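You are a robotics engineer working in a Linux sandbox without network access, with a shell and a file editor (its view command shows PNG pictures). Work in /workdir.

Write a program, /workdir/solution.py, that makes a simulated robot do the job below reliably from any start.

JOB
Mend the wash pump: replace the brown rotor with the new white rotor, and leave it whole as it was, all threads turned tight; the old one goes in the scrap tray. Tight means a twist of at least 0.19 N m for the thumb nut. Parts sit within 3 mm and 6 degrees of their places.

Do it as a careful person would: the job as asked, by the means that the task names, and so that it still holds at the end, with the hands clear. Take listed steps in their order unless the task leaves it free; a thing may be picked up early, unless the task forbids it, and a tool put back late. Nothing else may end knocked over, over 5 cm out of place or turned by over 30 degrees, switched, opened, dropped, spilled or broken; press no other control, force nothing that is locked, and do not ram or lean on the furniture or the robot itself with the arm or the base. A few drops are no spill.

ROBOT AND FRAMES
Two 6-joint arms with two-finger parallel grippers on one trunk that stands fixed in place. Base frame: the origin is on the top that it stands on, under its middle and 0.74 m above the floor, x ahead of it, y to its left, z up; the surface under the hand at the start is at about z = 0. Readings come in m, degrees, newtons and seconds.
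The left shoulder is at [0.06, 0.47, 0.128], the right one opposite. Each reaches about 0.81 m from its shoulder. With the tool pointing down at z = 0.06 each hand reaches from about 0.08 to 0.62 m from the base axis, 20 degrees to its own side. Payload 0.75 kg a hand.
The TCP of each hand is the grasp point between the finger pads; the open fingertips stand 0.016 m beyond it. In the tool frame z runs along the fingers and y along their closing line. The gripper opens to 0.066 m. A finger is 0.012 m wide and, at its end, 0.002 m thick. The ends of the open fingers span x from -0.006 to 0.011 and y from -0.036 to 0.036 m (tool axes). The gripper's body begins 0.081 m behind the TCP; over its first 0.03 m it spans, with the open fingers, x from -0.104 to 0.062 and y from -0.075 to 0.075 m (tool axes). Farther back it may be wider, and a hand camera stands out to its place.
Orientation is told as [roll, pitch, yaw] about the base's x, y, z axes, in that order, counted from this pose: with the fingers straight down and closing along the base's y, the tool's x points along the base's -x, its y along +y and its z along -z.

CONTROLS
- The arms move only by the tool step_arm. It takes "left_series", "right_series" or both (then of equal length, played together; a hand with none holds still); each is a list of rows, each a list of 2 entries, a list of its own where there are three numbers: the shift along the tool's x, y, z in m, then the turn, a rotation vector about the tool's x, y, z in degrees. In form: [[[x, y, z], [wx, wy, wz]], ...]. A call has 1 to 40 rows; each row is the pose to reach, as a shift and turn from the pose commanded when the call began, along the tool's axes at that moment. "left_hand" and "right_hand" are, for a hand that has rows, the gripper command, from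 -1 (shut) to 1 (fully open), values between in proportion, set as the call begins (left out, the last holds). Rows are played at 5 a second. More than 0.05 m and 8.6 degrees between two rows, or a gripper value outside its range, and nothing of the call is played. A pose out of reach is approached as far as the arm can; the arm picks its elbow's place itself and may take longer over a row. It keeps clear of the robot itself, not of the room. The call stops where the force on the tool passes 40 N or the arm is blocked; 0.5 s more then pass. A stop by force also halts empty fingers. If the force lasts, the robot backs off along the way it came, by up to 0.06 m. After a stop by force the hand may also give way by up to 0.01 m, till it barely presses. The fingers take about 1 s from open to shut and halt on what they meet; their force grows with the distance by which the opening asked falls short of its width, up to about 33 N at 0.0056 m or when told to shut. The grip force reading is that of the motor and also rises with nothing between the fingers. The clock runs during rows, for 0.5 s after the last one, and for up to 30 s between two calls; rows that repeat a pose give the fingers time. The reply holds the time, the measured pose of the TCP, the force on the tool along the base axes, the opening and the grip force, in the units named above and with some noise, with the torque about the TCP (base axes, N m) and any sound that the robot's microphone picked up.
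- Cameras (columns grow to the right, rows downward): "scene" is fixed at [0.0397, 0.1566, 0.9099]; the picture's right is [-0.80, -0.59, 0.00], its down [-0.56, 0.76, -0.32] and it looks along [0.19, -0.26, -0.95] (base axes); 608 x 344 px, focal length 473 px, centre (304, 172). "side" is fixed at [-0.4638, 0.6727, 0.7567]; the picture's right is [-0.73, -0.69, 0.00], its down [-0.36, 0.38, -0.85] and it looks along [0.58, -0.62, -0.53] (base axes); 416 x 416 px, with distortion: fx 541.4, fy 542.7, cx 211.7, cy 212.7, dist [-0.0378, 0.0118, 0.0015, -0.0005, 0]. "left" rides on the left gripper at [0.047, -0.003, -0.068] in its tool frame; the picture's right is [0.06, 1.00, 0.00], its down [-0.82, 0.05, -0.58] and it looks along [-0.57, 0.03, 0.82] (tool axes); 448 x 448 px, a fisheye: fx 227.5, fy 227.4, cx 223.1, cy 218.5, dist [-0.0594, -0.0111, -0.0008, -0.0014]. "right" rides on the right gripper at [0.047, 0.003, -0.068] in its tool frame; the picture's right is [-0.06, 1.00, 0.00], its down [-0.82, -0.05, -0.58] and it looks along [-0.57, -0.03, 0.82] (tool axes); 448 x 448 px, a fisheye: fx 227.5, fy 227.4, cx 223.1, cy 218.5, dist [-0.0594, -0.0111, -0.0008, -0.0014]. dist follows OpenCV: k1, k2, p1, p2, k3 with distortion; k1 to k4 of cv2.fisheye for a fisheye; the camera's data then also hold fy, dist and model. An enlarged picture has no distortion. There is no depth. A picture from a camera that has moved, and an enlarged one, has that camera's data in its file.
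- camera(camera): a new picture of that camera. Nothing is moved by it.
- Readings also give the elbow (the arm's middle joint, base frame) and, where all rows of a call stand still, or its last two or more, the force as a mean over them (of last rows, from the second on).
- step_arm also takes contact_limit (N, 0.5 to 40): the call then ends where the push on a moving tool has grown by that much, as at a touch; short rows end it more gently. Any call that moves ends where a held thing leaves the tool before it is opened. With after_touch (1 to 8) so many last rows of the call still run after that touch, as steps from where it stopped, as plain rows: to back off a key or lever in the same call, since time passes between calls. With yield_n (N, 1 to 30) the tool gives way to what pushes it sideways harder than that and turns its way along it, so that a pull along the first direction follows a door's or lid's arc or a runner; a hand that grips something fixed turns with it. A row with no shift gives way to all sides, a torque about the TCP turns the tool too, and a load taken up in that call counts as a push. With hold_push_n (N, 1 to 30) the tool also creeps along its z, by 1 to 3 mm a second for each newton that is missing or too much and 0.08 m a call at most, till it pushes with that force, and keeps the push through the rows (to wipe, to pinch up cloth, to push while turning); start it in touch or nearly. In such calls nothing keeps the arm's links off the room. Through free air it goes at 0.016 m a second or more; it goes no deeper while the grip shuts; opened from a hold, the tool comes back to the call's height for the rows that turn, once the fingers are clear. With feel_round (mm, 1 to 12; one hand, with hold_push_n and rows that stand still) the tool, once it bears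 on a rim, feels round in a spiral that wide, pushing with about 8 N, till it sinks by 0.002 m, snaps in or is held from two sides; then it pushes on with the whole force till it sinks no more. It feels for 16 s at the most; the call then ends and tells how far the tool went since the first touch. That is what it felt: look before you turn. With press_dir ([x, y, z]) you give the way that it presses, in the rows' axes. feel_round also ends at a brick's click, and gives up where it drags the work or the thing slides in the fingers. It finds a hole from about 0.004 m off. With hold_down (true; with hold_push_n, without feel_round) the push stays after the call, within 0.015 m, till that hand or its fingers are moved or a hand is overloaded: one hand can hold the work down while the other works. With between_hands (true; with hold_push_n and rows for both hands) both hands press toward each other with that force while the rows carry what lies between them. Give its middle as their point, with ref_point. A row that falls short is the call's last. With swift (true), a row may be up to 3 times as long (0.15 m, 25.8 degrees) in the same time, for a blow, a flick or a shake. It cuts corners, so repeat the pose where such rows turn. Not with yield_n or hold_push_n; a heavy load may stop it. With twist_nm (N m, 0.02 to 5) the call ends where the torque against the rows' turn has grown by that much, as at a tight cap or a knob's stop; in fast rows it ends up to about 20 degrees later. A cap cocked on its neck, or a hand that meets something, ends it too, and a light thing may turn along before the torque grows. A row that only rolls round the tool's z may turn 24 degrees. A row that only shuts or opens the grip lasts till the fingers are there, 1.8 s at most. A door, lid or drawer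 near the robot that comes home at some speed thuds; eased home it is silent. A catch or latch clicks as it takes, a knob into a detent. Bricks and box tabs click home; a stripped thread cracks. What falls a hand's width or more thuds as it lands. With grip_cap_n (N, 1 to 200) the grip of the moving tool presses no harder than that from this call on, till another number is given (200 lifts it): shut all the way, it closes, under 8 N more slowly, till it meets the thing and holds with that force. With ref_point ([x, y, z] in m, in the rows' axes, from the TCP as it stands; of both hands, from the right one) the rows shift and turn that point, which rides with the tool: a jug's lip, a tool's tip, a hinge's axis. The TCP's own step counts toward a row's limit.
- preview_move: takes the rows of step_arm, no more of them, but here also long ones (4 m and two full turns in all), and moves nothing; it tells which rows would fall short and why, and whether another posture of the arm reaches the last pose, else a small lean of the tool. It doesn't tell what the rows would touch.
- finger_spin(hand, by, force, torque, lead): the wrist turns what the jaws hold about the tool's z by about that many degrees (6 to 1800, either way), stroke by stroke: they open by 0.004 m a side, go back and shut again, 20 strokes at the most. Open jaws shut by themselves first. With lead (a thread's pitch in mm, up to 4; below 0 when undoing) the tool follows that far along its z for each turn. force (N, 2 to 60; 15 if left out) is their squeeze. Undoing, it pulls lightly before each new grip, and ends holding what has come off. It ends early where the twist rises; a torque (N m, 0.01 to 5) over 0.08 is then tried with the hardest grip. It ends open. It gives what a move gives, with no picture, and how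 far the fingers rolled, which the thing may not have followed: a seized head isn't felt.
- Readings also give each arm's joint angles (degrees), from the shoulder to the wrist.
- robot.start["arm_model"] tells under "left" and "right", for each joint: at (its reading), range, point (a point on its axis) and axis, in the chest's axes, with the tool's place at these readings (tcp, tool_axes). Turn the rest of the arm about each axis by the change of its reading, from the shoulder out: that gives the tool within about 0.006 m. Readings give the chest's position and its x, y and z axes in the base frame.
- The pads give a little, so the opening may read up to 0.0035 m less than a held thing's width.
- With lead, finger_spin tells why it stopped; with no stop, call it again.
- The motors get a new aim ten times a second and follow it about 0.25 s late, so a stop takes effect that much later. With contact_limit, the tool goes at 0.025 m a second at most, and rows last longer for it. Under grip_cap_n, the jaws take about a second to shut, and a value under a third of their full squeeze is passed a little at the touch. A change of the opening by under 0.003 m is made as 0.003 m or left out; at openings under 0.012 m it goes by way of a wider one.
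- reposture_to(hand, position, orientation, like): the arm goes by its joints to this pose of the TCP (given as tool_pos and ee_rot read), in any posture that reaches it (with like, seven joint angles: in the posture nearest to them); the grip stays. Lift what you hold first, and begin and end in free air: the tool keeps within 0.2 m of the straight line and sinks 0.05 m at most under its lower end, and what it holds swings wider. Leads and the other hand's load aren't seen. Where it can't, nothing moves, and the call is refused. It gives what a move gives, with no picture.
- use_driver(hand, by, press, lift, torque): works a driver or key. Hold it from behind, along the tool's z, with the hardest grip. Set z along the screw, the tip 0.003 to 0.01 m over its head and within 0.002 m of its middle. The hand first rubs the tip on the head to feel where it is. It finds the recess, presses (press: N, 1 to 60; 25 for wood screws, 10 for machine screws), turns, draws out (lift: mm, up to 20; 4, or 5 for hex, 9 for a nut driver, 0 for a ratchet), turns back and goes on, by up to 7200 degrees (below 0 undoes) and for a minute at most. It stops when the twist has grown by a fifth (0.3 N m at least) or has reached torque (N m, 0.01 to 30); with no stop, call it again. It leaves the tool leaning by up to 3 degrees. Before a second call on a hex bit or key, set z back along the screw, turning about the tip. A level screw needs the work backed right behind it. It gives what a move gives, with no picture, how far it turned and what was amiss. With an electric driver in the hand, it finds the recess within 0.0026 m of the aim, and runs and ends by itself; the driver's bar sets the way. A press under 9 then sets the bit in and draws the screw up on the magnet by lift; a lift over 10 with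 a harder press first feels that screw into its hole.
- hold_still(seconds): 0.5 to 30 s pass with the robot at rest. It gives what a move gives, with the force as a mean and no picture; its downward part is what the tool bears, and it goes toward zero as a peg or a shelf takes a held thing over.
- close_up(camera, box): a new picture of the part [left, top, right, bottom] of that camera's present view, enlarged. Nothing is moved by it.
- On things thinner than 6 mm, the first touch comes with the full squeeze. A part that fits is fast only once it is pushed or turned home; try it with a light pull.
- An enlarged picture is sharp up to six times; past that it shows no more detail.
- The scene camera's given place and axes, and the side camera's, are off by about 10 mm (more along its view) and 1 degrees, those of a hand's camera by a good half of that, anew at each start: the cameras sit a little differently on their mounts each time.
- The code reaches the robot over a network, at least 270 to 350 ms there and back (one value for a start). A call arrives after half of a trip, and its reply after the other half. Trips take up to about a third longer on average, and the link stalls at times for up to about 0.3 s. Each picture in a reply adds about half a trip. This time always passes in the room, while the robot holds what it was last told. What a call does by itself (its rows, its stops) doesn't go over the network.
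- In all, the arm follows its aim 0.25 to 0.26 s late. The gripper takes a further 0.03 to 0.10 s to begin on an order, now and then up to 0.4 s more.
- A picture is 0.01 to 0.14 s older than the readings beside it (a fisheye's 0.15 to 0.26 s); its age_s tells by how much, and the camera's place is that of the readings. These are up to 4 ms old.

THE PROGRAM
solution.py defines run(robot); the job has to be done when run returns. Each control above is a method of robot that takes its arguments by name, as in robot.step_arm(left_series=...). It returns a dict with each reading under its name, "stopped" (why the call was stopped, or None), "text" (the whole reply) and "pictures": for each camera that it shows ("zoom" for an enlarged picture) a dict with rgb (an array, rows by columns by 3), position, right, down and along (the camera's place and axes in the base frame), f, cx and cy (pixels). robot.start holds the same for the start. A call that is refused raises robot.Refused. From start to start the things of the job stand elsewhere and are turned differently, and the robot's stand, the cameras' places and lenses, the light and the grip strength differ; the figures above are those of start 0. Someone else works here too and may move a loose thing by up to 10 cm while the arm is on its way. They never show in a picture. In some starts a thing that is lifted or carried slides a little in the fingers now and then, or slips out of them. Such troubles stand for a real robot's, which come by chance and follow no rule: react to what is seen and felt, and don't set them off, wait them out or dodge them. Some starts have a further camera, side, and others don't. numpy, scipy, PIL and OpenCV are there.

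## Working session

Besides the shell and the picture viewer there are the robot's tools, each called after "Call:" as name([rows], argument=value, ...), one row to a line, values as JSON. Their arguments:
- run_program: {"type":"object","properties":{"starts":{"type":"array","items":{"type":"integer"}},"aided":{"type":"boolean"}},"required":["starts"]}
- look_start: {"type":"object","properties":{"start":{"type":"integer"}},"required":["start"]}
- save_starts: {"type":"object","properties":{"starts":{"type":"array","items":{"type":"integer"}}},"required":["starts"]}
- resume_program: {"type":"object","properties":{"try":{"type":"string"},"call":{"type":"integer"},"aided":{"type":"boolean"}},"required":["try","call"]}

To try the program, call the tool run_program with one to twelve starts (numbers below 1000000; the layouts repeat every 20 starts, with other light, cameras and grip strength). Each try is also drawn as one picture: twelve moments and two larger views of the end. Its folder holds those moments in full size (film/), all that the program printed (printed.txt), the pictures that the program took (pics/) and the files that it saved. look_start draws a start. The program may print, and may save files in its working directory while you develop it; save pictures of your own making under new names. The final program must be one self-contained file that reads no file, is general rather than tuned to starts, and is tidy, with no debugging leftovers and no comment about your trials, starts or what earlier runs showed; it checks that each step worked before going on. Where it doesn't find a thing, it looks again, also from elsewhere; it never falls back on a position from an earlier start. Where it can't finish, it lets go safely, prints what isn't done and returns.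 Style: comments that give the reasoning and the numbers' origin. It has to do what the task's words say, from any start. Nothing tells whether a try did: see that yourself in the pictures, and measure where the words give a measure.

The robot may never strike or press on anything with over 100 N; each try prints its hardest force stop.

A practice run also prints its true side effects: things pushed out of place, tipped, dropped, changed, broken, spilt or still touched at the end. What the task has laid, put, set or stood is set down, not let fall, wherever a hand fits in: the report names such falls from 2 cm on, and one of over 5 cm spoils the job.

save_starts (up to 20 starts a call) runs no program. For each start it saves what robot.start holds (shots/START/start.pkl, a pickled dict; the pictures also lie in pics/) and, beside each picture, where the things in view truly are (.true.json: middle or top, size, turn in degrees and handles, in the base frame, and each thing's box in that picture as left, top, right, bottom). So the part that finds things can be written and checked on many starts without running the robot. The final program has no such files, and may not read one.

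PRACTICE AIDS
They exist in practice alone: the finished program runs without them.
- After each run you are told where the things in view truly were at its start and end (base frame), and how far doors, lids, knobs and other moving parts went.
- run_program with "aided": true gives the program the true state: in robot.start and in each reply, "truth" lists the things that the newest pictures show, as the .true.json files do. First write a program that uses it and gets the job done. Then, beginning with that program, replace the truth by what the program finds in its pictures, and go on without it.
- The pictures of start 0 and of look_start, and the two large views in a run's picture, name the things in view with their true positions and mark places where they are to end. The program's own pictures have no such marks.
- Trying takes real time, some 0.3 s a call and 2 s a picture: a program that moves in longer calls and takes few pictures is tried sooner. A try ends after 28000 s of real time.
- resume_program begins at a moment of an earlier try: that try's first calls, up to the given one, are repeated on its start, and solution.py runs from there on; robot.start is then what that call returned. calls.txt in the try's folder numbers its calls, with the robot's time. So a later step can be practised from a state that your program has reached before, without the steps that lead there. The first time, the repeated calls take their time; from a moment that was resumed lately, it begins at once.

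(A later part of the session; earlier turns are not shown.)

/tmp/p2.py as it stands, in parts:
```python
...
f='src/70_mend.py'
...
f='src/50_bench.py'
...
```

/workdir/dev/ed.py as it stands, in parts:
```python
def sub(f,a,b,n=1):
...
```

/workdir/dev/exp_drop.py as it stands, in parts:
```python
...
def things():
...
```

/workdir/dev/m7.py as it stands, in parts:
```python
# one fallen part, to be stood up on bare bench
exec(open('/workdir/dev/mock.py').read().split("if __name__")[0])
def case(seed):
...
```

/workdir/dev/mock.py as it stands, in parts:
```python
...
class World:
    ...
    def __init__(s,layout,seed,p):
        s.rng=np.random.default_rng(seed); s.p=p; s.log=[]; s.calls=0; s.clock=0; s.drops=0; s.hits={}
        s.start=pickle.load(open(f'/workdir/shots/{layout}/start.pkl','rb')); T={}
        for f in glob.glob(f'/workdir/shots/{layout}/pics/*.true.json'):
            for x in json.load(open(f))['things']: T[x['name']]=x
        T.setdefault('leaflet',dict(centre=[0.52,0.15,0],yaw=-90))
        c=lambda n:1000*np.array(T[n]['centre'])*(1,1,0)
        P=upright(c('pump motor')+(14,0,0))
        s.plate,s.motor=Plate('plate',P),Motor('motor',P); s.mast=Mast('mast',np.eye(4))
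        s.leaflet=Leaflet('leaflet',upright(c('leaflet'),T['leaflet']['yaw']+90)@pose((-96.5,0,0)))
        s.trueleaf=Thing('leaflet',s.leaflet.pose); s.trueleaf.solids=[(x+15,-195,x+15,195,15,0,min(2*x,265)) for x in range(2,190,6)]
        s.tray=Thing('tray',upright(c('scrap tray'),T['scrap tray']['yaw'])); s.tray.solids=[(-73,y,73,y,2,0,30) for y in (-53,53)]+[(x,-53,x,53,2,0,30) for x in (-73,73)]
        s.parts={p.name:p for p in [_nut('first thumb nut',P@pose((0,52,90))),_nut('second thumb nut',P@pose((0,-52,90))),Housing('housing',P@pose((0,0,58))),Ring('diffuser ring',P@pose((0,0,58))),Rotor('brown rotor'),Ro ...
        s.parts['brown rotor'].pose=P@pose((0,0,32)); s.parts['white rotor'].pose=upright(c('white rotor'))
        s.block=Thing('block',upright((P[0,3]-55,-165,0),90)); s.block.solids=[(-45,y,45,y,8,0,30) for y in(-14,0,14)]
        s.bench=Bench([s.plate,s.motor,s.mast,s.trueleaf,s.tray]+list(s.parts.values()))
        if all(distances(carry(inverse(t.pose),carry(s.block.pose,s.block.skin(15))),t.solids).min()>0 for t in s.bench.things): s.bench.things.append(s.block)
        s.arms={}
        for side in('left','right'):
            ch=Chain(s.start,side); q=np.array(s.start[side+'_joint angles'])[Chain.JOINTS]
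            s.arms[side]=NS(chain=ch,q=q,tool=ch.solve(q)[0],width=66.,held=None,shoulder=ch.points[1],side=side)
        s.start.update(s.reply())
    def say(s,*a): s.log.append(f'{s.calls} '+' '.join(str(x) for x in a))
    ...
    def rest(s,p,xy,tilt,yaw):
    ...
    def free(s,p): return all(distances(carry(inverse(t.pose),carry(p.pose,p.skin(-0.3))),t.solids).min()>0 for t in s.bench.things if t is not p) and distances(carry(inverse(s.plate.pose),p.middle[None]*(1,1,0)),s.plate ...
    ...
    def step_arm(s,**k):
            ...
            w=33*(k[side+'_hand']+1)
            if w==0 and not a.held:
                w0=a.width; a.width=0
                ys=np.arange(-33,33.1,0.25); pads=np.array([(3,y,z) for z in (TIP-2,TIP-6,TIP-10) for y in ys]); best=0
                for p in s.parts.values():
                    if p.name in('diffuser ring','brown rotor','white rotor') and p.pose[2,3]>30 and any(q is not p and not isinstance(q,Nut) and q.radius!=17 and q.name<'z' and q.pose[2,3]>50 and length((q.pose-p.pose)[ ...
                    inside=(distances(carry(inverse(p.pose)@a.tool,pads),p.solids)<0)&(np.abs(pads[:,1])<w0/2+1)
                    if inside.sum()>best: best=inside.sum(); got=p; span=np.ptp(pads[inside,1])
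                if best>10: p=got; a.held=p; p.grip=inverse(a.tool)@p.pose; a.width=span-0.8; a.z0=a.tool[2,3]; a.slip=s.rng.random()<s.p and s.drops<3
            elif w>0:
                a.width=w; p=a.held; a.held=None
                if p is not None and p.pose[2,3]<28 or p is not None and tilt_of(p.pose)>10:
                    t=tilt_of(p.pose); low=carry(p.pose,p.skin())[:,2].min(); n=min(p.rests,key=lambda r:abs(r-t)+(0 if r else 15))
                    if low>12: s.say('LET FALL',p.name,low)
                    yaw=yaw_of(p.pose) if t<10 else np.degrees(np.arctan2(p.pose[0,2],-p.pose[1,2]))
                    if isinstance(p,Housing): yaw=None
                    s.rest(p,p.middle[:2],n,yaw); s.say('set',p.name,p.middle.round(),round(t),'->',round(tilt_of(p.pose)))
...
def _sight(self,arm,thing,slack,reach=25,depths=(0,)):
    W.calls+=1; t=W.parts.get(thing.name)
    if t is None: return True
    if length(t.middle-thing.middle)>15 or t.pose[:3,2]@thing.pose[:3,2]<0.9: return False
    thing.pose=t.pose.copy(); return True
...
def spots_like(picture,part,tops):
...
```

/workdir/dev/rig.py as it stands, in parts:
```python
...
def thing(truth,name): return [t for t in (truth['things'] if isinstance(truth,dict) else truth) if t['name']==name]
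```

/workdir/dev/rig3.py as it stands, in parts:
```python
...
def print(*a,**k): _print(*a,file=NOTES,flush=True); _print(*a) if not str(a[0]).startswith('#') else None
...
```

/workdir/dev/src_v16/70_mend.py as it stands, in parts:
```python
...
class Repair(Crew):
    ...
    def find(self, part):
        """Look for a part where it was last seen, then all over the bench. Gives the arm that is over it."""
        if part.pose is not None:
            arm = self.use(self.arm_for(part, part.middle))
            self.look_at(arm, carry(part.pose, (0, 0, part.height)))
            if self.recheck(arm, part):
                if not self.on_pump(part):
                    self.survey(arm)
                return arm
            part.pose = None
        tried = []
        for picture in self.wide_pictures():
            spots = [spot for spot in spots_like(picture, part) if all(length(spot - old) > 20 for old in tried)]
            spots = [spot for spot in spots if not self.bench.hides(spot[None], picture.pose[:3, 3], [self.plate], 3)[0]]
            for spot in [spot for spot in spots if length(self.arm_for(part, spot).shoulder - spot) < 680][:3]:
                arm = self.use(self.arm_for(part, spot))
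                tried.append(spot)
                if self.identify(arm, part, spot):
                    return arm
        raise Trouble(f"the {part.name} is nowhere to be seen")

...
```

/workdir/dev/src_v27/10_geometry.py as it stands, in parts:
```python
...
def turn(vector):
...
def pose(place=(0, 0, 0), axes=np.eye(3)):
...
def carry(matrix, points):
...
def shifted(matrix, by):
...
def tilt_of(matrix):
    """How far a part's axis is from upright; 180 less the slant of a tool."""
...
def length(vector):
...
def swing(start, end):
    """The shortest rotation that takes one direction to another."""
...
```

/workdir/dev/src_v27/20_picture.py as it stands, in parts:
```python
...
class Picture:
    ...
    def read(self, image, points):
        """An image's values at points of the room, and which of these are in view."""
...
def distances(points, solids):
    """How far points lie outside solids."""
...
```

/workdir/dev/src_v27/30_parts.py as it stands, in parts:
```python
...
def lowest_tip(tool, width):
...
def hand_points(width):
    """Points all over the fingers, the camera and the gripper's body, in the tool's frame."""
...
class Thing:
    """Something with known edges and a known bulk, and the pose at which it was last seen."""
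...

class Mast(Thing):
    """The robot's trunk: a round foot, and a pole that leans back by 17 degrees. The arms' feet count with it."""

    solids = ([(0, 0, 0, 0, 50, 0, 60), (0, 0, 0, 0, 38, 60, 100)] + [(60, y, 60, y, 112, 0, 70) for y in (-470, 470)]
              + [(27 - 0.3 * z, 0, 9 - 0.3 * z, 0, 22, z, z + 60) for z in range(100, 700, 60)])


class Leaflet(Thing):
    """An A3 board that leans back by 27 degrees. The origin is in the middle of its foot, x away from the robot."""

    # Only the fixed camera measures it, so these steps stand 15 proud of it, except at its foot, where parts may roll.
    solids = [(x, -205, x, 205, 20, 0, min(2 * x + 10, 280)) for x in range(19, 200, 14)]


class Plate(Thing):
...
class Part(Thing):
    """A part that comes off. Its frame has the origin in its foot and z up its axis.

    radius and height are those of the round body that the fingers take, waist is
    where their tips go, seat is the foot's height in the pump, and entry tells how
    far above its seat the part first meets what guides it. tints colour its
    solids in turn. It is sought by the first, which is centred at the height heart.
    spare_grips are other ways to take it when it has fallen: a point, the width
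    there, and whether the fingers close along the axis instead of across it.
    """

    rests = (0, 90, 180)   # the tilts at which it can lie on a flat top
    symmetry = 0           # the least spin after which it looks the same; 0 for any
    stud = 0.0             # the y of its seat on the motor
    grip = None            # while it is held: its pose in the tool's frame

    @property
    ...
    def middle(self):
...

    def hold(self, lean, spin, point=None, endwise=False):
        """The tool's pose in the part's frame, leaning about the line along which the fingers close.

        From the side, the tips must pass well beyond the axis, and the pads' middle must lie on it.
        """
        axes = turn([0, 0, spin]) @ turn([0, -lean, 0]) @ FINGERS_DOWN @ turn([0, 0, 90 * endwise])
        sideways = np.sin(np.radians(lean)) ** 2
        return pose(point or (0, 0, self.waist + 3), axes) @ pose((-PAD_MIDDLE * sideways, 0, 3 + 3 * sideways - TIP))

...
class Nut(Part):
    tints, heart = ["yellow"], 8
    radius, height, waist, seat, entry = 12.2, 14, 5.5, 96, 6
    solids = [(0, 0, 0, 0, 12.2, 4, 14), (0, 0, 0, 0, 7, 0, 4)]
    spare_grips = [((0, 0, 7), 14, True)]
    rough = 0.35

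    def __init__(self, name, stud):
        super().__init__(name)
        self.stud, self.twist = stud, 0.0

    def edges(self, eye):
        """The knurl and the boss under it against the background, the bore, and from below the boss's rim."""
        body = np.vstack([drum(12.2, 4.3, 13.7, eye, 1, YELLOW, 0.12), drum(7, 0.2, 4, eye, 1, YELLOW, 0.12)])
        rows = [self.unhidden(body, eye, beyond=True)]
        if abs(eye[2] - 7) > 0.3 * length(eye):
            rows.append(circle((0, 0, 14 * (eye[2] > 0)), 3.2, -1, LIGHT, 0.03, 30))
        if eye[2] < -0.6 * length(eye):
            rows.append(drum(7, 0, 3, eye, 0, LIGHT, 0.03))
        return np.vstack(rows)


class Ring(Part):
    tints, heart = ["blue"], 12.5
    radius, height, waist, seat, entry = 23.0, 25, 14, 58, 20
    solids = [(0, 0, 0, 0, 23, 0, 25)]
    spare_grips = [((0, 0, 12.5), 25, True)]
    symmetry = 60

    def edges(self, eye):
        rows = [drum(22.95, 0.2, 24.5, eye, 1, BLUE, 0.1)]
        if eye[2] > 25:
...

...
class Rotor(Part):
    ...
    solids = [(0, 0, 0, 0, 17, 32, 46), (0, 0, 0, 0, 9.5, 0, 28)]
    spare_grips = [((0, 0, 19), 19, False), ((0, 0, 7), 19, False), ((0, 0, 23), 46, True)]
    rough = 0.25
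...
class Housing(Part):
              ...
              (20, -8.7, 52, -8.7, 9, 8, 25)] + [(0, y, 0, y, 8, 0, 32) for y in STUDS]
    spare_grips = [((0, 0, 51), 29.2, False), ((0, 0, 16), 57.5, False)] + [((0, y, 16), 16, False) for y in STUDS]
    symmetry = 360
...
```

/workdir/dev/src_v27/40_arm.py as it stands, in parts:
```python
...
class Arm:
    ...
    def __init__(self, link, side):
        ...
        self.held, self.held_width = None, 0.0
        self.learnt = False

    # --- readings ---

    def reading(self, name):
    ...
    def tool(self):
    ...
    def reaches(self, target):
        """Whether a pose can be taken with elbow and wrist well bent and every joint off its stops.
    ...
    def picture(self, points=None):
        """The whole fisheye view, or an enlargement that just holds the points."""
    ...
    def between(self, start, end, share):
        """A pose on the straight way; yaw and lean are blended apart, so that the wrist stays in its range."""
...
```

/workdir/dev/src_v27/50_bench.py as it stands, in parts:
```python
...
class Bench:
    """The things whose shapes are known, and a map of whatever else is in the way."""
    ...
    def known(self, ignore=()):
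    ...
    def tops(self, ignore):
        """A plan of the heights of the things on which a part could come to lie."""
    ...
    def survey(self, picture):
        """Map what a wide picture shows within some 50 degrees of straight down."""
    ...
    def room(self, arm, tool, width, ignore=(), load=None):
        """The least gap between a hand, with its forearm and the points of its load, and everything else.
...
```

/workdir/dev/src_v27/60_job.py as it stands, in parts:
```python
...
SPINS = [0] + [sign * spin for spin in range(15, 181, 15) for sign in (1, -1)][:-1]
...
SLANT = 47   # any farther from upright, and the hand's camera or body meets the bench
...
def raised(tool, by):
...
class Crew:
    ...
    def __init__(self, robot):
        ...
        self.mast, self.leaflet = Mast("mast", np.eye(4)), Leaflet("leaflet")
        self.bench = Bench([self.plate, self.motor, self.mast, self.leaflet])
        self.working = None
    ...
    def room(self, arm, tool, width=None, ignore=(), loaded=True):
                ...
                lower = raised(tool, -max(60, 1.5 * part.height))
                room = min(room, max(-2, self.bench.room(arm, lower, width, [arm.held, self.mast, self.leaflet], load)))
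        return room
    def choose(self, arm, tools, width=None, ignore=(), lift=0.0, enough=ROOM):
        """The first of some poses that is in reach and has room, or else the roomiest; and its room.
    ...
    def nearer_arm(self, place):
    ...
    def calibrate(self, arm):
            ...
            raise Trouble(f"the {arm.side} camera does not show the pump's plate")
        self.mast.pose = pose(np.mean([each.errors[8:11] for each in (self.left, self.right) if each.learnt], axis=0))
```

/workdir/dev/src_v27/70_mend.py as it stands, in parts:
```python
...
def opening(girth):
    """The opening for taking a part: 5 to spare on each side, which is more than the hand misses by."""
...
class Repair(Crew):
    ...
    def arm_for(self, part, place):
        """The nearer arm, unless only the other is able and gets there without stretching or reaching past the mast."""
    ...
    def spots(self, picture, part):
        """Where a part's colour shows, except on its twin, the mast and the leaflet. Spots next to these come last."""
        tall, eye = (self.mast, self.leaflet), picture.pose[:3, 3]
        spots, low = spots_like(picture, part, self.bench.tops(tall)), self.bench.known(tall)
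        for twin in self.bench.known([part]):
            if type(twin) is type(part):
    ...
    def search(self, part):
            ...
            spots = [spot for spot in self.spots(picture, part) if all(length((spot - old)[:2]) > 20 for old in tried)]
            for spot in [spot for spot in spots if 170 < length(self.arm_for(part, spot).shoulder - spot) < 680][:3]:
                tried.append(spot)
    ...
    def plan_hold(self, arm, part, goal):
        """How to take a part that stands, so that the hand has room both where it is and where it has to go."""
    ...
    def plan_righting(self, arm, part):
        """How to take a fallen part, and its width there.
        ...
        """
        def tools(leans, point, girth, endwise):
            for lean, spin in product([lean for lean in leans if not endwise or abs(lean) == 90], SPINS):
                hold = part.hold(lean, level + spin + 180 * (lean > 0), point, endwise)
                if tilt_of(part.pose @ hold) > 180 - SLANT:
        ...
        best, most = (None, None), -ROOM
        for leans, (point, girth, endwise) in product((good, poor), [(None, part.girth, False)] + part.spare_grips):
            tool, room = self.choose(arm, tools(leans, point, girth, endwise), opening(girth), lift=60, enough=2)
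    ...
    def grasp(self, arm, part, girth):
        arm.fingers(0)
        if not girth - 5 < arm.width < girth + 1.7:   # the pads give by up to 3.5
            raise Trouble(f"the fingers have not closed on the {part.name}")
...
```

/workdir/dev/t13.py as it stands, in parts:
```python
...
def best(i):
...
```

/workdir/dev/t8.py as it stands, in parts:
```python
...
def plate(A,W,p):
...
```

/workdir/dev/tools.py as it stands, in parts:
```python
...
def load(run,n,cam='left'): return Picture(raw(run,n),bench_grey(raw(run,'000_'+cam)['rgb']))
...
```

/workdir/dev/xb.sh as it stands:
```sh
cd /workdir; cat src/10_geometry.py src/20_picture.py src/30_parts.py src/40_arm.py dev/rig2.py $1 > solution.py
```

```bash
cd /workdir; cat > /tmp/p.py <<'E'
exec(open('/workdir/dev/ed.py').read())
between('src/30_parts.py','class Mast(Thing):','class Leaflet','''class Mast(Thing):
    """The robot's trunk: a round foot, and a pole that leans back by 17 degrees."""

    solids = ([(0, 0, 0, 0, 50, 0, 60), (0, 0, 0, 0, 38, 60, 100)]
              + [(27 - 0.3 * z, 0, 9 - 0.3 * z, 0, 22, z, z + 60) for z in range(100, 700, 60)])


class Foot(Thing):
    """An arm's foot plate, the space above it that the robot keeps its hands out of, and the box behind."""

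    solids = [(0, 0, 0, 0, 106, 0, 20), (0, 0, 0, 0, 113, 20, 70), (-100, 0, -150, 0, 65, 0, 45)]


''')
sub('src/30_parts.py','''    spare_grips are other ways to take it when it has fallen: a point, the width
    there, and whether the fingers close along the axis instead of across it.''','''    spare_grips are other ways to take it when it has fallen: a point, the width
    there, and how far the fingers are twisted from closing across its axis.''')
sub('src/30_parts.py','point=None, endwise=False','point=None, twist=0')
sub('src/30_parts.py','90 * endwise','twist')
sub('src/30_parts.py','[((0, 0, 7), 14, True)]','[((0, 0, 7), 14, 90), ((0, 0, 7), 20, 68), ((0, 0, 7), 20, 112)]   # it turns square as they shut')
sub('src/30_parts.py','25, True)','25, 90)')
sub('src/30_parts.py','[((0, 0, 19), 19, False), ((0, 0, 7), 19, False), ((0, 0, 23), 46, True)]','[((0, 0, 19), 19, 0), ((0, 0, 7), 19, 0), ((0, 0, 23), 46, 90)]')
sub('src/30_parts.py','[((0, 0, 51), 29.2, False), ((0, 0, 16), 57.5, False)] + [((0, y, 16), 16, False) for','[((0, 0, 51), 29.2, 0), ((0, 0, 16), 57.5, 0)] + [((0, y, 16), 16, 0) for')
sub('src/70_mend.py','point, girth, endwise','point, girth, twist',0)
sub('src/70_mend.py','if not endwise or','if not twist or')
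sub('src/70_mend.py','point, endwise)','point, twist)')
sub('src/70_mend.py','[(None, part.girth, False)]','[(None, part.girth, 0)]')
sub('src/70_mend.py','if not girth - 5 < arm.width < girth + 1.7:   # the pads give by up to 3.5','if not girth - 9 < arm.width < girth + 1.7:   # the pads give by up to 3.5, and a skewed nut by 6')
sub('src/70_mend.py','''        """Where a part's colour shows, except on its twin, the mast and the leaflet. Spots next to these come last."""
        tall, eye = (self.mast, self.leaflet), picture.pose[:3, 3]
        spots, low = spots_like(picture, part, self.bench.tops(tall)), self.bench.known(tall)
''','''        """Where a part's colour shows, except on its twin and the tall things. Spots next to these come last."""
        eye, low = picture.pose[:3, 3], self.bench.known(self.tall)
        spots = spots_like(picture, part, self.bench.tops(self.tall))
''')
sub('src/70_mend.py','if 170 < length(self.arm_for(part, spot).shoulder - spot) < 680]','if length(self.arm_for(part, spot).shoulder - spot) < 680]')
sub('src/60_job.py','''        self.bench = Bench([self.plate, self.motor, self.mast, self.leaflet])''','''        self.tall = [self.mast, self.leaflet, self.left.foot, self.right.foot]   # no part can come to lie on these
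        self.bench = Bench([self.plate, self.motor, *self.tall])''')
sub('src/60_job.py','[arm.held, self.mast, self.leaflet], load','[arm.held, *self.tall], load')
sub('src/60_job.py','''        self.mast.pose = pose(np.mean(''','''        arm.foot.pose = pose(arm.shoulder * (1, 1, 0))
        self.mast.pose = pose(np.mean(''')
sub('src/40_arm.py','''        self.learnt = False

''','''        self.learnt = False
        self.foot = Foot("foot", pose(self.shoulder * (1, 1, 0)))

''')
sub('dev/mock.py',"s.bench=Bench([s.plate,s.motor,s.mast,s.trueleaf,s.tray]+","s.feet=[Thing('foot',pose((60,y,0))) for y in(470,-470)]\n        for f in s.feet: f.solids=[(0,0,0,0,105,0,10),(0,0,0,0,72,10,80),(-100,0,-150,0,55,0,40)]\n        s.bench=Bench([s.plate,s.motor,s.mast,s.trueleaf,s.tray]+s.feet+")
sub('dev/mock.py',"                if best>10: p=got;","""                if best>10 and isinstance(got,Nut) and abs(got.pose[:3,2]@a.tool[:3,1])>0.8:
                    ax=got.pose[:3,2]; c=got.middle; R=swing(ax,a.tool[:3,1]*np.sign(ax@a.tool[:3,1]))@got.pose[:3,:3]; got.pose=pose(c-7*R[:,2],R); span=14
                if best>10: p=got;""")
sub('dev/mock.py',"t.pose[:3,2]@thing.pose[:3,2]<0.9:","t.pose[:3,2]@thing.pose[:3,2]<0.9:")
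E
python /tmp/p.py; cat > dev/m11.py <<'E'
# a fallen part that rolls up against an arm's foot
exec(open('/workdir/dev/m7.py').read().rsplit('if __name__',1)[0])
def fall(s,p):
    s.drops+=1
    for k in range(500):
        y=s.rng.choice([470,-470]); b=-np.sign(y)*s.rng.uniform(5,105); way=-turn([0,0,b])[:,0]
        s.rest(p,(np.array([60,y,0])-170*way)[:2],s.rng.choice(p.rests[1:2]*3+p.rests),s.rng.uniform(0,360))
        if s.free(p): break
    for k in range(160):
        old=p.pose; p.pose=shifted(old,0.5*way)
        if not s.free(p): p.pose=old; break
    s.say('DROP',p.name,p.middle.round(),'tilt',round(tilt_of(p.pose)),'top out',round(np.degrees(np.arccos(-p.pose[:3,2]@way))),'r',round(length(p.middle[:2]-(60,y))))
World.fall=fall
if __name__=='__main__':
    A=sys.argv[1:]; L=range(*map(int,A[0].split(':'))) if ':' in A[0] else [int(x) for x in A]; V=len(L)<3
    for r in Pool(2).imap(case,L): print(r,end='',flush=True)
E
time K=1 OMP_NUM_THREADS=1 python dev/m11.py 0:40 2>&1 | cut -c1-220
```

```text
0 ok cpu 9 2 DROP second thumb nut [ 159. -408.    7.] tilt 0 top out 90 r 117 [('r', 24, 26)]
1 ok cpu 8 2 DROP second thumb nut [ 40. 355.   7.] tilt 0 top out 90 r 117 [('l', 24, 26)]
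2 FAIL cpu 22 2 DROP second thumb nut [ 154. -405.   12.] tilt 90 top out 168 r 114 []
      32 >> the second thumb nut is nowhere to be seen; trying again
      62 >> the second thumb nut is nowhere to be seen; trying again
      92 STOP the second thumb nut is nowhere to be seen
3 FAIL cpu 21 2 DROP second thumb nut [ 160. -416.   12.] tilt 90 top out 170 r 113 []
      31 >> the second thumb nut is nowhere to be seen; trying again
      60 >> the second thumb nut is nowhere to be seen; trying again
      89 STOP the second thumb nut is nowhere to be seen
4 FAIL cpu 11 2 DROP second thumb nut [ 125. -373.    7.] tilt 180 top out 90 r 117 []
      22 >> there is no room to take the second thumb nut; trying again
      36 >> there is no room to take the second thumb nut; trying again
      50 STOP there is no room to take the second thumb nut
5 FAIL cpu 10 2 DROP second thumb nut [  68. -357.   12.] tilt 90 top out 10 r 113 []
      20 >> there is no room to take the second thumb nut; trying again
      32 >> there is no room to take the second thumb nut; trying again
      44 STOP there is no room to take the second thumb nut
6 FAIL cpu 15 2 DROP second thumb nut [151. 396.   7.] tilt 0 top out 90 r 117 []
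      22 >> there is no room to take the second thumb nut; trying again
      26 >> there is no room to take the second thumb nut; trying again
      30 STOP there is no room to take the second thumb nut
7 FAIL cpu 14 2 DROP second thumb nut [  50. -353.    7.] tilt 0 top out 90 r 117 []
      23 >> there is no room to take the second thumb nut; trying again
      27 >> there is no room to take the second thumb nut; trying again
      31 STOP there is no room to take the second thumb nut
8 FAIL cpu 9 2 DROP second thumb nut [  32. -357.   12.] tilt 90 top out 79 r 116 []
      20 >> there is no room to take the second thumb nut; trying again
      32 >> there is no room to take the second thumb nut; trying again
      44 STOP there is no room to take the second thumb nut
9 FAIL cpu 11 2 DROP second thumb nut [157. 405.   7.] tilt 180 top out 90 r 117 []
      23 >> there is no room to take the second thumb nut; trying again
      37 >> there is no room to take the second thumb nut; trying again
      51 STOP there is no room to take the second thumb nut
10 ok cpu 14 2 DROP second thumb nut [ 165. -419.    7.] tilt 180 top out 90 r 117 [('r', 24, 138), ('r', 24, 58)]
11 FAIL cpu 21 2 DROP second thumb nut [125. 378.  12.] tilt 90 top out 179 r 112 []
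      28 >> the second thumb nut is nowhere to be seen; trying again
      54 >> the second thumb nut is nowhere to be seen; trying again
      80 STOP the second thumb nut is nowhere to be seen
12 FAIL cpu 10 2 DROP second thumb nut [  40. -353.   12.] tilt 90 top out 122 r 118 []
      22 >> there is no room to take the second thumb nut; trying again
      34 >> there is no room to take the second thumb nut; trying again
      46 STOP there is no room to take the second thumb nut
13 FAIL cpu 11 2 DROP second thumb nut [  59. -353.    7.] tilt 180 top out 90 r 117 []
      23 >> there is no room to take the second thumb nut; trying again
      37 >> there is no room to take the second thumb nut; trying again
      51 STOP there is no room to take the second thumb nut
14 FAIL cpu 11 2 DROP second thumb nut [147. 394.  12.] tilt 90 top out 156 r 116 []
      19 >> there is no room to take the second thumb nut; trying again
      32 >> there is no room to take the second thumb nut; trying again
      45 STOP there is no room to take the second thumb nut
15 FAIL cpu 10 2 DROP second thumb nut [  67. -355.   12.] tilt 90 top out 53 r 115 []
      20 >> there is no room to take the second thumb nut; trying again
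      32 >> there is no room to take the second thumb nut; trying again
      44 STOP there is no room to take the second thumb nut
16 ok cpu 8 2 DROP second thumb nut [ 138. -383.    7.] tilt 0 top out 90 r 117 [('r', 24, 26)]
17 ok cpu 27 2 DROP second thumb nut [ 169. -428.    7.] tilt 180 top out 90 r 117 [('r', 24, 138), ('r', 24, 62)]
18 FAIL cpu 12 2 DROP second thumb nut [  87. -357.   12.] tilt 90 top out 66 r 116 []
      21 >> there is no room to take the second thumb nut; trying again
      33 >> there is no room to take the second thumb nut; trying again
      45 STOP there is no room to take the second thumb nut
19 ok cpu 34 2 DROP second thumb nut [  45. -355.   12.] tilt 90 top out 89 r 116 [('r', 14, 90), ('r', 24, 62)]
      !! hit plate park>set_down -4.6
      !! hit motor park>set_down -4.6
      !! hit mast park>set_down -4.6
      !! hit leaflet park>set_down -4.6
      !! hit tray park>set_down -4.6
      !! hit foot park>set_down -4.6
      !! hit first thumb nut park>set_down -4.6
      !! hit housing park>set_down -4.6
      !! hit diffuser ring park>set_down -4.6
      !! hit brown rotor park>set_down -4.6
      !! hit white rotor park>set_down -4.6
      !! hit block park>set_down -4.6
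      !! hit plate park>set_down>release -5.7
      !! hit motor park>set_down>release -5.7
      !! hit mast park>set_down>release -5.7
      !! hit leaflet park>set_down>release -5.7
      !! hit tray park>set_down>release -5.7
      !! hit foot park>set_down>release -5.7
      !! hit first thumb nut park>set_down>release -5.7
      !! hit second thumb nut park>set_down>release -5.7
      !! hit housing park>set_down>release -5.7
      !! hit diffuser ring park>set_down>release -5.7
      !! hit brown rotor park>set_down>release -5.7
      !! hit white rotor park>set_down>release -5.7
      !! hit block park>set_down>release -5.7
20 FAIL cpu 12 2 DROP second thumb nut [ 133. -379.   12.] tilt 90 top out 97 r 117 []
      22 >> there is no room to take the second thumb nut; trying again
      34 >> there is no room to take the second thumb nut; trying again
      46 STOP there is no room to take the second thumb nut
21 FAIL cpu 10 2 DROP second thumb nut [109. 363.  12.] tilt 90 top out 129 r 118 []
      20 >> there is no room to take the second thumb nut; trying again
      33 >> there is no room to take the second thumb nut; trying again
      46 STOP there is no room to take the second thumb nut
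22 FAIL cpu 12 2 DROP second thumb nut [ 166. -421.   12.] tilt 90 top out 83 r 116 []
      21 >> there is no room to take the second thumb nut; trying again
      33 >> there is no room to take the second thumb nut; trying again
      45 STOP there is no room to take the second thumb nut
23 FAIL cpu 12 2 DROP second thumb nut [101. 363.  12.] tilt 90 top out 25 r 114 []
      21 >> there is no room to take the second thumb nut; trying again
      35 >> there is no room to take the second thumb nut; trying again
      49 STOP there is no room to take the second thumb nut
24 FAIL cpu 11 2 DROP second thumb nut [141. 388.  12.] tilt 90 top out 162 r 115 []
      21 >> there is no room to take the second thumb nut; trying again
      35 >> there is no room to take the second thumb nut; trying again
      49 STOP there is no room to take the second thumb nut
25 FAIL cpu 10 2 DROP second thumb nut [ 173. -460.   12.] tilt 90 top out 17 r 113 []
      20 >> there is no room to take the second thumb nut; trying again
      33 >> there is no room to take the second thumb nut; trying again
      46 STOP there is no room to take the second thumb nut
26 FAIL cpu 9 2 DROP second thumb nut [ 162. -415.   12.] tilt 90 top out 94 r 117 []
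      21 >> there is no room to take the second thumb nut; trying again
      33 >> there is no room to take the second thumb nut; trying again
      45 STOP there is no room to take the second thumb nut
27 FAIL cpu 9 2 DROP second thumb nut [151. 403.  12.] tilt 90 top out 10 r 113 []
      21 >> there is no room to take the second thumb nut; trying again
      35 >> there is no room to take the second thumb nut; trying again
      49 STOP there is no room to take the second thumb nut
28 ok cpu 28 2 DROP second thumb nut [  53. -353.    7.] tilt 180 top out 90 r 117 [('r', 24, 138), ('l', 20, 90), ('l', 24, 46)]
      !! hit plate park>set_down>release -5.6
      !! hit motor park>set_down>release -5.6
      !! hit mast park>set_down>release -5.6
      !! hit leaflet park>set_down>release -5.6
      !! hit tray park>set_down>release -5.6
      !! hit foot park>set_down>release -5.6
      !! hit first thumb nut park>set_down>release -5.6
      !! hit second thumb nut park>set_down>release -5.6
      !! hit housing park>set_down>release -5.6
      !! hit diffuser ring park>set_down>release -5.6
      !! hit brown rotor park>set_down>release -5.6
      !! hit white rotor park>set_down>release -5.6
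29 FAIL cpu 10 2 DROP second thumb nut [ 125. -375.   12.] tilt 90 top out 41 r 115 []
      20 >> there is no room to take the second thumb nut; trying again
      32 >> there is no room to take the second thumb nut; trying again
      44 STOP there is no room to take the second thumb nut
30 FAIL cpu 13 2 DROP second thumb nut [136. 386.  12.] tilt 90 top out 9 r 113 []
      21 >> there is no room to take the second thumb nut; trying again
      35 >> there is no room to take the second thumb nut; trying again
      49 STOP there is no room to take the second thumb nut
31 FAIL cpu 10 2 DROP second thumb nut [ 175. -446.    7.] tilt 180 top out 90 r 117 []
      19 >> there is no room to take the second thumb nut; trying again
      31 >> there is no room to take the second thumb nut; trying again
      43 STOP there is no room to take the second thumb nut
32 FAIL cpu 11 2 DROP second thumb nut [ 113. -370.   12.] tilt 90 top out 16 r 114 []
      21 >> there is no room to take the second thumb nut; trying again
      33 >> there is no room to take the second thumb nut; trying again
      45 STOP there is no room to take the second thumb nut
33 FAIL cpu 21 2 DROP second thumb nut [ 113. -371.   12.] tilt 90 top out 175 r 112 []
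      31 >> the second thumb nut is nowhere to be seen; trying again
      59 >> the second thumb nut is nowhere to be seen; trying again
      87 STOP the second thumb nut is nowhere to be seen
34 ok cpu 21 2 DROP second thumb nut [ 56. 354.  12.] tilt 90 top out 90 r 116 [('l', 14, 90), ('l', 24, 46)]
      !! hit plate park>set_down>release -5.7
      !! hit motor park>set_down>release -5.7
      !! hit mast park>set_down>release -5.7
      !! hit leaflet park>set_down>release -5.7
      !! hit tray park>set_down>release -5.7
      !! hit foot park>set_down>release -5.7
      !! hit first thumb nut park>set_down>release -5.7
      !! hit second thumb nut park>set_down>release -5.7
      !! hit housing park>set_down>release -5.7
      !! hit diffuser ring park>set_down>release -5.7
      !! hit brown rotor park>set_down>release -5.7
      !! hit white rotor park>set_down>release -5.7
      !! hit block park>set_down>release -5.7
35 FAIL cpu 11 2 DROP second thumb nut [134. 380.  12.] tilt 90 top out 63 r 116 []
      19 >> there is no room to take the second thumb nut; trying again
      32 >> there is no room to take the second thumb nut; trying again
      45 STOP there is no room to take the second thumb nut
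36 FAIL cpu 12 2 DROP second thumb nut [143. 388.  12.] tilt 90 top out 83 r 117 []
      22 >> there is no room to take the second thumb nut; trying again
      35 >> there is no room to take the second thumb nut; trying again
      48 STOP there is no room to take the second thumb nut
37 FAIL cpu 11 2 DROP second thumb nut [ 96. 364.  12.] tilt 90 top out 6 r 113 []
      21 >> there is no room to take the second thumb nut; trying again
      35 >> there is no room to take the second thumb nut; trying again
      49 STOP there is no room to take the second thumb nut
38 FAIL cpu 13 2 DROP second thumb nut [160. 413.  12.] tilt 90 top out 161 r 115 []
      22 >> there is no room to take the second thumb nut; trying again
      36 >> there is no room to take the second thumb nut; trying again
      50 STOP there is no room to take the second thumb nut
39 FAIL cpu 13 2 DROP second thumb nut [ 120. -370.    7.] tilt 0 top out 90 r 117 []
      22 >> there is no room to take the second thumb nut; trying again
      26 >> there is no room to take the second thumb nut; trying again
      30 STOP there is no room to take the second thumb nut
real	4m41.473s
user	9m10.511s
sys	0m0.338s
```

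```bash
cd /workdir; cat > dev/m12.py <<'E'
# why no hold at the foot
exec(open('/workdir/dev/m11.py').read().rsplit('if __name__',1)[0])
def rooms(job,arm,tool,width=None,load=None):
    b=job.bench; w=width or arm.width
    o={t.name:Bench.room(NS(heights=0*b.heights-999,known=lambda ig:[t]),arm,tool,w,(),load) for t in b.known([arm.held])}
    o['map']=Bench.room(NS(heights=b.heights,known=lambda ig:[]),arm,tool,w,(),load)
    return {k:round(float(v),1) for k,v in o.items() if v<10}
def plan(seed):
    global W
    W=World(seed%20,seed,0); job=Repair(W); job.plate.pose=job.motor.pose=W.plate.pose; job.leaflet.pose=W.leaflet.pose
    order=job.nuts+[job.housing,job.ring,job.old_rotor,job.new_rotor]; part=order[int(os.environ.get('K',1))]
    W.fall(W.parts[part.name])
    for p in order: p.pose=W.parts[p.name].pose
    arm=job.nearer_arm(part.middle); job.bench.survey(NS(pose=pose(part.middle+(50,0,250))))
    tool=job.plan_hold(arm,part,None) if part.stands else None
    tool,girth=job.plan_righting(arm,part) if tool is None else (tool,part.girth)
    out=f'{seed} {W.log[0][24:]} '
    if tool is not None: return out+f'ok {girth} slant {180-tilt_of(tool):.0f} {rooms(job,arm,tool,opening(girth))}'
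    out+='FAIL'
    if V:
      h=part; level=np.degrees(np.arctan2(h.pose[2,1],h.pose[2,0]))
      for point,girth,endwise in [(None,h.girth,0)]+h.spare_grips:
        why={}; best=(-99,)
        for lean,spin in product([l for l in sorted(range(-178,179,4),key=abs) if not endwise or abs(l)==90],SPINS):
            hold=h.hold(lean,level+spin+180*(lean>0),point,endwise); t=h.pose@hold
            if tilt_of(t)>180-SLANT:
                short=max(0,2.5-lowest_tip(t,opening(girth))); t=raised(t,short)
                w='short' if short>=6 else 'closes' if distances(carry(hold,hand_points(girth+3)),h.solids).min()<=0 else 'back' if not arm.reaches(t@pose((0,0,-90))) else 'reach' if not arm.reaches(t) else 'lift' if not arm.reaches(raised(t,60)) else 'room'
                why[w]=why.get(w,0)+1
                if w=='room':
                    r=job.choose(arm,[t],opening(girth),lift=60)[1]
                    if r>best[0]: best=(round(float(r),1),lean,spin,round(180-tilt_of(t)),rooms(job,arm,t,opening(girth)))
        out+=f'\n      {girth} {endwise} {why} {best}'
    return out
if __name__=='__main__':
    A=sys.argv[1:]; L=range(*map(int,A[0].split(':'))) if ':' in A[0] else [int(x) for x in A]; V=len(L)<13
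    for r in Pool(2).imap(plan,L): print(r,flush=True)
E
time OMP_NUM_THREADS=1 python dev/m12.py 4 5 6 8 12 14 15 20 22 25 2>&1 | cut -c1-220
```

```text
4 [ 125. -373.    7.] tilt 180 top out 90 r 117 FAIL
      24.4 0 {'back': 331, 'reach': 192, 'room': 53} (-4.2, 138, -150, 42, {'foot': 2.1, 'second thumb nut': 5.3, 'map': -2.4})
      14 90 {} (-99,)
      20 68 {} (-99,)
      20 112 {} (-99,)
5 [  68. -357.   12.] tilt 90 top out 10 r 113 FAIL
      24.4 0 {'back': 111, 'room': 20, 'short': 80, 'reach': 31} (-7.8, 66, 15, 28, {'foot': -5.2, 'second thumb nut': 5.0, 'map': 2.5})
      14 90 {'back': 4, 'reach': 10} (-99,)
      20 68 {'back': 6, 'reach': 8} (-99,)
      20 112 {'back': 5, 'reach': 9} (-99,)
6 [151. 396.   7.] tilt 0 top out 90 r 117 FAIL
      24.4 0 {'back': 319, 'reach': 206, 'room': 51} (-5.1, -42, -165, 42, {'second thumb nut': 5.4, 'map': -1.9})
      14 90 {} (-99,)
      20 68 {} (-99,)
      20 112 {} (-99,)
8 [  32. -357.   12.] tilt 90 top out 79 r 116 FAIL
      24.4 0 {'reach': 73, 'back': 71, 'room': 18, 'short': 80} (-16.3, 58, -30, 43, {'foot': -13.9, 'second thumb nut': 2.4, 'map': -9.3})
      14 90 {'back': 11, 'reach': 1, 'room': 2} (-6.1, -90, -30, 30, {'foot': -1.2, 'second thumb nut': 5.5, 'map': 4.5})
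      20 68 {'back': 8, 'reach': 2, 'room': 4} (-10.8, 90, -45, 45, {'foot': -6.7, 'second thumb nut': 5.4, 'map': 2.5})
      20 112 {'back': 11, 'reach': 1, 'room': 2} (-5.4, -90, -30, 30, {'foot': -1.9, 'second thumb nut': 5.4, 'map': 2.5})
12 [  40. -353.   12.] tilt 90 top out 122 r 118 FAIL
      24.4 0 {'back': 72, 'reach': 65, 'short': 80, 'room': 25} (-13.4, -122, -30, 43, {'foot': -12.8, 'second thumb nut': 2.4, 'map': -9.3})
      14 90 {'back': 9, 'reach': 2, 'room': 3} (-8.2, 90, -30, 30, {'foot': -8.2, 'second thumb nut': 5.5, 'map': 4.4})
      20 68 {'back': 11, 'reach': 1, 'room': 2} (-4.3, -90, -30, 30, {'foot': 0.7, 'second thumb nut': 5.2, 'map': 2.5})
      20 112 {'back': 8, 'reach': 2, 'room': 4} (-12.4, 90, -45, 45, {'foot': -10.0, 'second thumb nut': 5.6, 'map': 2.5})
14 [147. 394.  12.] tilt 90 top out 156 r 116 FAIL
      24.4 0 {'back': 97, 'short': 80, 'reach': 40, 'room': 25} (-10.4, 134, -15, 46, {'second thumb nut': 4.5, 'map': 2.5})
      14 90 {'back': 8, 'reach': 4, 'room': 2} (-16.7, -90, -45, 45, {'second thumb nut': 5.5, 'map': -7.8})
      20 68 {'back': 10, 'reach': 3, 'room': 1} (-19.6, -90, -45, 45, {'second thumb nut': 5.2, 'map': -19.6})
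      20 112 {'back': 8, 'reach': 4, 'room': 2} (-18.0, 90, -45, 45, {'second thumb nut': 5.6, 'map': 2.5})
15 [  67. -355.   12.] tilt 90 top out 53 r 115 FAIL
      24.4 0 {'room': 25, 'back': 72, 'reach': 65, 'short': 80} (-13.7, 58, -30, 43, {'foot': -13.5, 'second thumb nut': 2.4, 'map': -9.3})
      14 90 {'back': 9, 'reach': 3, 'room': 2} (-12.3, -90, -30, 30, {'foot': -10.6, 'second thumb nut': 5.5, 'map': 4.5})
      20 68 {'back': 8, 'reach': 3, 'room': 3} (-16.1, 90, -45, 45, {'foot': -13.2, 'second thumb nut': 5.4, 'map': 2.5})
      20 112 {'back': 11, 'reach': 1, 'room': 2} (-8.9, -90, -30, 30, {'foot': -4.1, 'second thumb nut': 5.4, 'map': 2.5})
20 [ 133. -379.   12.] tilt 90 top out 97 r 117 FAIL
      24.4 0 {'reach': 81, 'back': 65, 'short': 80, 'room': 16} (-16.5, -98, -30, 31, {'foot': -15.1, 'second thumb nut': 2.3, 'map': 2.5})
      14 90 {'back': 11, 'reach': 1, 'room': 2} (-4.6, -90, -30, 30, {'foot': -0.7, 'second thumb nut': 5.5, 'map': 4.5})
      20 68 {'back': 11, 'reach': 1, 'room': 2} (-6.0, -90, -30, 30, {'foot': -2.6, 'second thumb nut': 5.2, 'map': 2.5})
      20 112 {'back': 8, 'reach': 2, 'room': 4} (-9.3, 90, -45, 45, {'foot': -5.1, 'second thumb nut': 5.6, 'map': 2.5})
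22 [ 166. -421.   12.] tilt 90 top out 83 r 116 FAIL
      24.4 0 {'reach': 80, 'back': 66, 'room': 16, 'short': 80} (-16.4, 82, -30, 31, {'foot': -15.1, 'second thumb nut': 2.3, 'map': 2.5})
      14 90 {'back': 11, 'reach': 1, 'room': 2} (-4.8, -90, -30, 30, {'foot': -0.9, 'second thumb nut': 5.5, 'map': 4.5})
      20 68 {'back': 8, 'reach': 2, 'room': 4} (-9.5, 90, -45, 45, {'foot': -5.2, 'second thumb nut': 5.4, 'map': 2.5})
      20 112 {'back': 11, 'reach': 1, 'room': 2} (-6.4, -90, -30, 30, {'foot': -3.0, 'second thumb nut': 5.4, 'map': 2.5})
25 [ 173. -460.   12.] tilt 90 top out 17 r 113 FAIL
      24.4 0 {'back': 99, 'room': 23, 'short': 80, 'reach': 40} (-7.9, -46, -15, 46, {'foot': -5.4, 'second thumb nut': 4.5, 'map': 2.5})
      14 90 {'back': 6, 'reach': 8} (-99,)
      20 68 {'back': 7, 'reach': 7} (-99,)
      20 112 {'back': 8, 'reach': 6} (-99,)
real	0m18.245s
user	0m33.511s
sys	0m0.177s
```

```bash
cd /workdir; cat dev/drops.py | head -30; python - <<'E'
import pickle
D=pickle.load(open('/workdir/dev/drops_all.pkl','rb')); print(type(D),len(D)); d=D[0]; print(type(d), d.keys() if hasattr(d,'keys') else [type(x) for x in d])
E
grep -h "slipped\|left the tool" runs/*/printed.txt | sed 's/; trying again//' | cut -c1-80 | sort | uniq -c | sort -rn | head -30
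```

```text
exec(open('/workdir/dev/job.py').read())
def all_drops():
    if os.path.exists('/workdir/dev/drops_all.pkl'): return pickle.load(open('/workdir/dev/drops_all.pkl','rb'))
    D=[]
    for d in sorted(glob.glob('/workdir/runs/017_*')):
        if not os.path.exists(d+'/drops.pkl'): continue
        LOG=getlog(d)
        for x in pickle.load(open(d+'/drops.pkl','rb')):
            x['run']=d[-7:].strip('_s').replace('tart',''); x['data']={}
            for n in [x['wide']]+[m+k for m in x['pics'] for k in (0,1)]:
                r=LOG[n][2]; x['data'][n]=(list(r['pictures'].values())[0],{k:v for k,v in r['note'].items() if k!='fits'})
            last=[t for n in x['data'] for t in LOG[n][2]['truth'] if t['name']==x['truth']['name'] and np.linalg.norm(np.array(t['centre'])-x['truth']['centre'])<0.03]
            x['last']=last[-1]; x['true_motor']=[t for t in LOG[0][2]['truth'] if 'motor' in t['name']][0]
            D.append(x)
    pickle.dump(D,open('/workdir/dev/drops_all.pkl','wb')); return D
def dpic(x,n):
    d,note=x['data'][n]; p=Picture(d,note['grey']); p.pose=note['camera']; p.note=note; return p
<class 'list'> 44
<class 'dict'> dict_keys(['name', 'truth', 'wide', 'pics', 'plate', 'motor', 'others', 'run', 'data', 'last', 'true_motor'])
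      5 the housing has slipped out of the fingers
      5 the first thumb nut has slipped out of the fingers
      4 the left arm was stopped: stopped in row 5 (left hand): the held thing left the 
      2 the second thumb nut has slipped out of the fingers
      2 the left arm was stopped: stopped in row 8 (left hand): the held thing left the 
      2 the left arm was stopped: stopped in row 7 (left hand): the held thing left the 
      2 the left arm was stopped: stopped in row 11 (left hand): the held thing left the
      1 the right arm was stopped: stopped in row 9 (right hand): the held thing left th
      1 the right arm was stopped: stopped in row 5 (right hand): the held thing left th
      1 the brown rotor has slipped out of the fingers
      1 #597 do up stopped in row 12 (left hand): the held thing left the tool; the comm
      1 #596 STOP step_arm stopped in row 12 (left hand): the held thing left the tool; 
      1 #590 do up stopped in row 13 (left hand): the held thing left the tool; the comm
      1 #589 STOP step_arm stopped in row 13 (left hand): the held thing left the tool; 
      1 #499 STOP step_arm stopped in row 7 (left hand): the held thing left the tool; t
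```

```bash
cd /workdir; python - <<'E'
import pickle,numpy as np
D=pickle.load(open('/workdir/dev/drops_all.pkl','rb'))
for x in sorted(D,key=lambda x:x['name']):
    c=1000*np.array(x['last']['centre']); m=1000*np.array(x['true_motor']['centre'])
    print(x['run'],x['name'][:14],(c-m*(1,1,0)).round(),round(np.linalg.norm((c-m)[:2])),x['last'].get('tilt'),end=' | ')
print()
E
for f in runs/*/printed.txt; do n=$(grep -c "slipped\|left the tool" $f); if [ $n -gt 0 ]; then echo "$f $n $(grep -h 'slipped' $f | grep -v '^#' | cut -c5-20 | tr '\n' ',') $(tail -3 $f | grep -v '^#' | grep -o 'mended\|Stopped.\{60\}')"; fi; done
```

```text
8 brown rotor [ 163. -154.   14.] 224 76 | 1 diffuser ring [250. 170.  13.] 302 180 | 11 diffuser ring [199. 139.  13.] 243 0 | 13 diffuser ring [  5. 247.  13.] 247 0 | 15 diffuser ring [-134.   32.   13.] 138 180 | 16 diffuser ring [117. 281.  13.] 304 0 | 17 diffuser ring [ 77. 276.  13.] 287 180 | 4 diffuser ring [117. 343.  13.] 362 0 | 6 diffuser ring [-127.  179.   23.] 219 90 | 8 diffuser ring [-131.  163.   13.] 209 0 | 0 first thumb nu [ -4. 361.   7.] 361 0 | 1 first thumb nu [ 10. 224.  13.] 224 90 | 11 first thumb nu [ 56. 166.   7.] 175 0 | 13 first thumb nu [ -7. 145.   7.] 145 180 | 15 first thumb nu [-57. 212.   7.] 220 180 | 16 first thumb nu [ 26. 194.   7.] 196 0 | 17 first thumb nu [-27. 144.   7.] 147 180 | 2 first thumb nu [118. 264.   7.] 289 180 | 4 first thumb nu [ 45. 156.   7.] 162 0 | 6 first thumb nu [-24. 229.   7.] 230 180 | 8 first thumb nu [-22. 196.   7.] 197 0 | 1 housing [-98. 205.  28.] 227 0 | 11 housing [-84. 213.  39.] 229 122 | 13 housing [-88. 272.  28.] 286 0 | 15 housing [ 39. 263.  28.] 266 0 | 16 housing [151. 137.  28.] 204 0 | 17 housing [-180.  211.   28.] 277 0 | 2 housing [176. 254.  28.]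 309 0 | 4 housing [-42. 274.  44.] 277 90 | 6 housing [115. 116.  28.] 163 0 | 8 housing [ 36. 163.  44.] 167 90 | 0 second thumb n [-115.  326.   14.] 346 112 | 1 second thumb n [-36. 115.   7.] 121 180 | 11 second thumb n [  9. 166.  13.] 166 90 | 13 second thumb n [ 18. 390.  13.] 390 90 | 15 second thumb n [113. 205.   7.] 234 0 | 16 second thumb n [-99. 139.   7.] 171 0 | 17 second thumb n [ 57. 217.  13.] 224 90 | 2 second thumb n [ 17. 192.   7.] 193 0 | 4 second thumb n [-62. 215.   7.] 224 0 | 6 second thumb n [188. 214.  12.] 285 90 | 8 second thumb n [ 12. 293.   7.] 293 180 | 4 white rotor [-169.  188.   14.] 253 76 | 8 white rotor [147. 328.  14.] 359 76 | 
runs/014_start1/printed.txt 3  
runs/014_start6/printed.txt 2  
runs/016_start12/printed.txt 1  Stopped, since the second thumb nut is nowhere to be seen. Not done
runs/016_start5/printed.txt 1  Stopped, since the first thumb nut is nowhere to be seen. Not done:
runs/016_start7/printed.txt 1  Stopped, since the diffuser ring is nowhere to be seen. Not done: t
runs/017_start3/printed.txt 1  Stopped, since the first thumb nut is nowhere to be seen. Not done:
runs/018_start23/printed.txt 1  mended
runs/018_start29/printed.txt 2  mended
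runs/018_start31/printed.txt 2  Stopped, since fifteen attempts have failed. Not done: put the brow
runs/020_start50/printed.txt 1  mended
runs/020_start54/printed.txt 2  mended
runs/021_start63/printed.txt 1 second thumb nut, mended
runs/021_start65/printed.txt 2 housing has slip,first thumb nut , mended
runs/021_start76/printed.txt 1 housing has slip, mended
runs/022_start90/printed.txt 1 first thumb nut , Stopped, since the brown rotor is nowhere to be seen. Not done: put
runs/022_start94/printed.txt 1 housing has slip, mended
runs/022_start96/printed.txt 1 housing has slip, mended
runs/023_start208/printed.txt 1 first thumb nut , mended
runs/023_start217/printed.txt 1 housing has slip, mended
runs/023_start219/printed.txt 1 first thumb nut , mended
runs/027_start105/printed.txt 1 second thumb nut, Stopped, since the second thumb nut is nowhere to be seen. Not done
runs/027_start109/printed.txt 2 brown rotor has ,first thumb nut , mended
```

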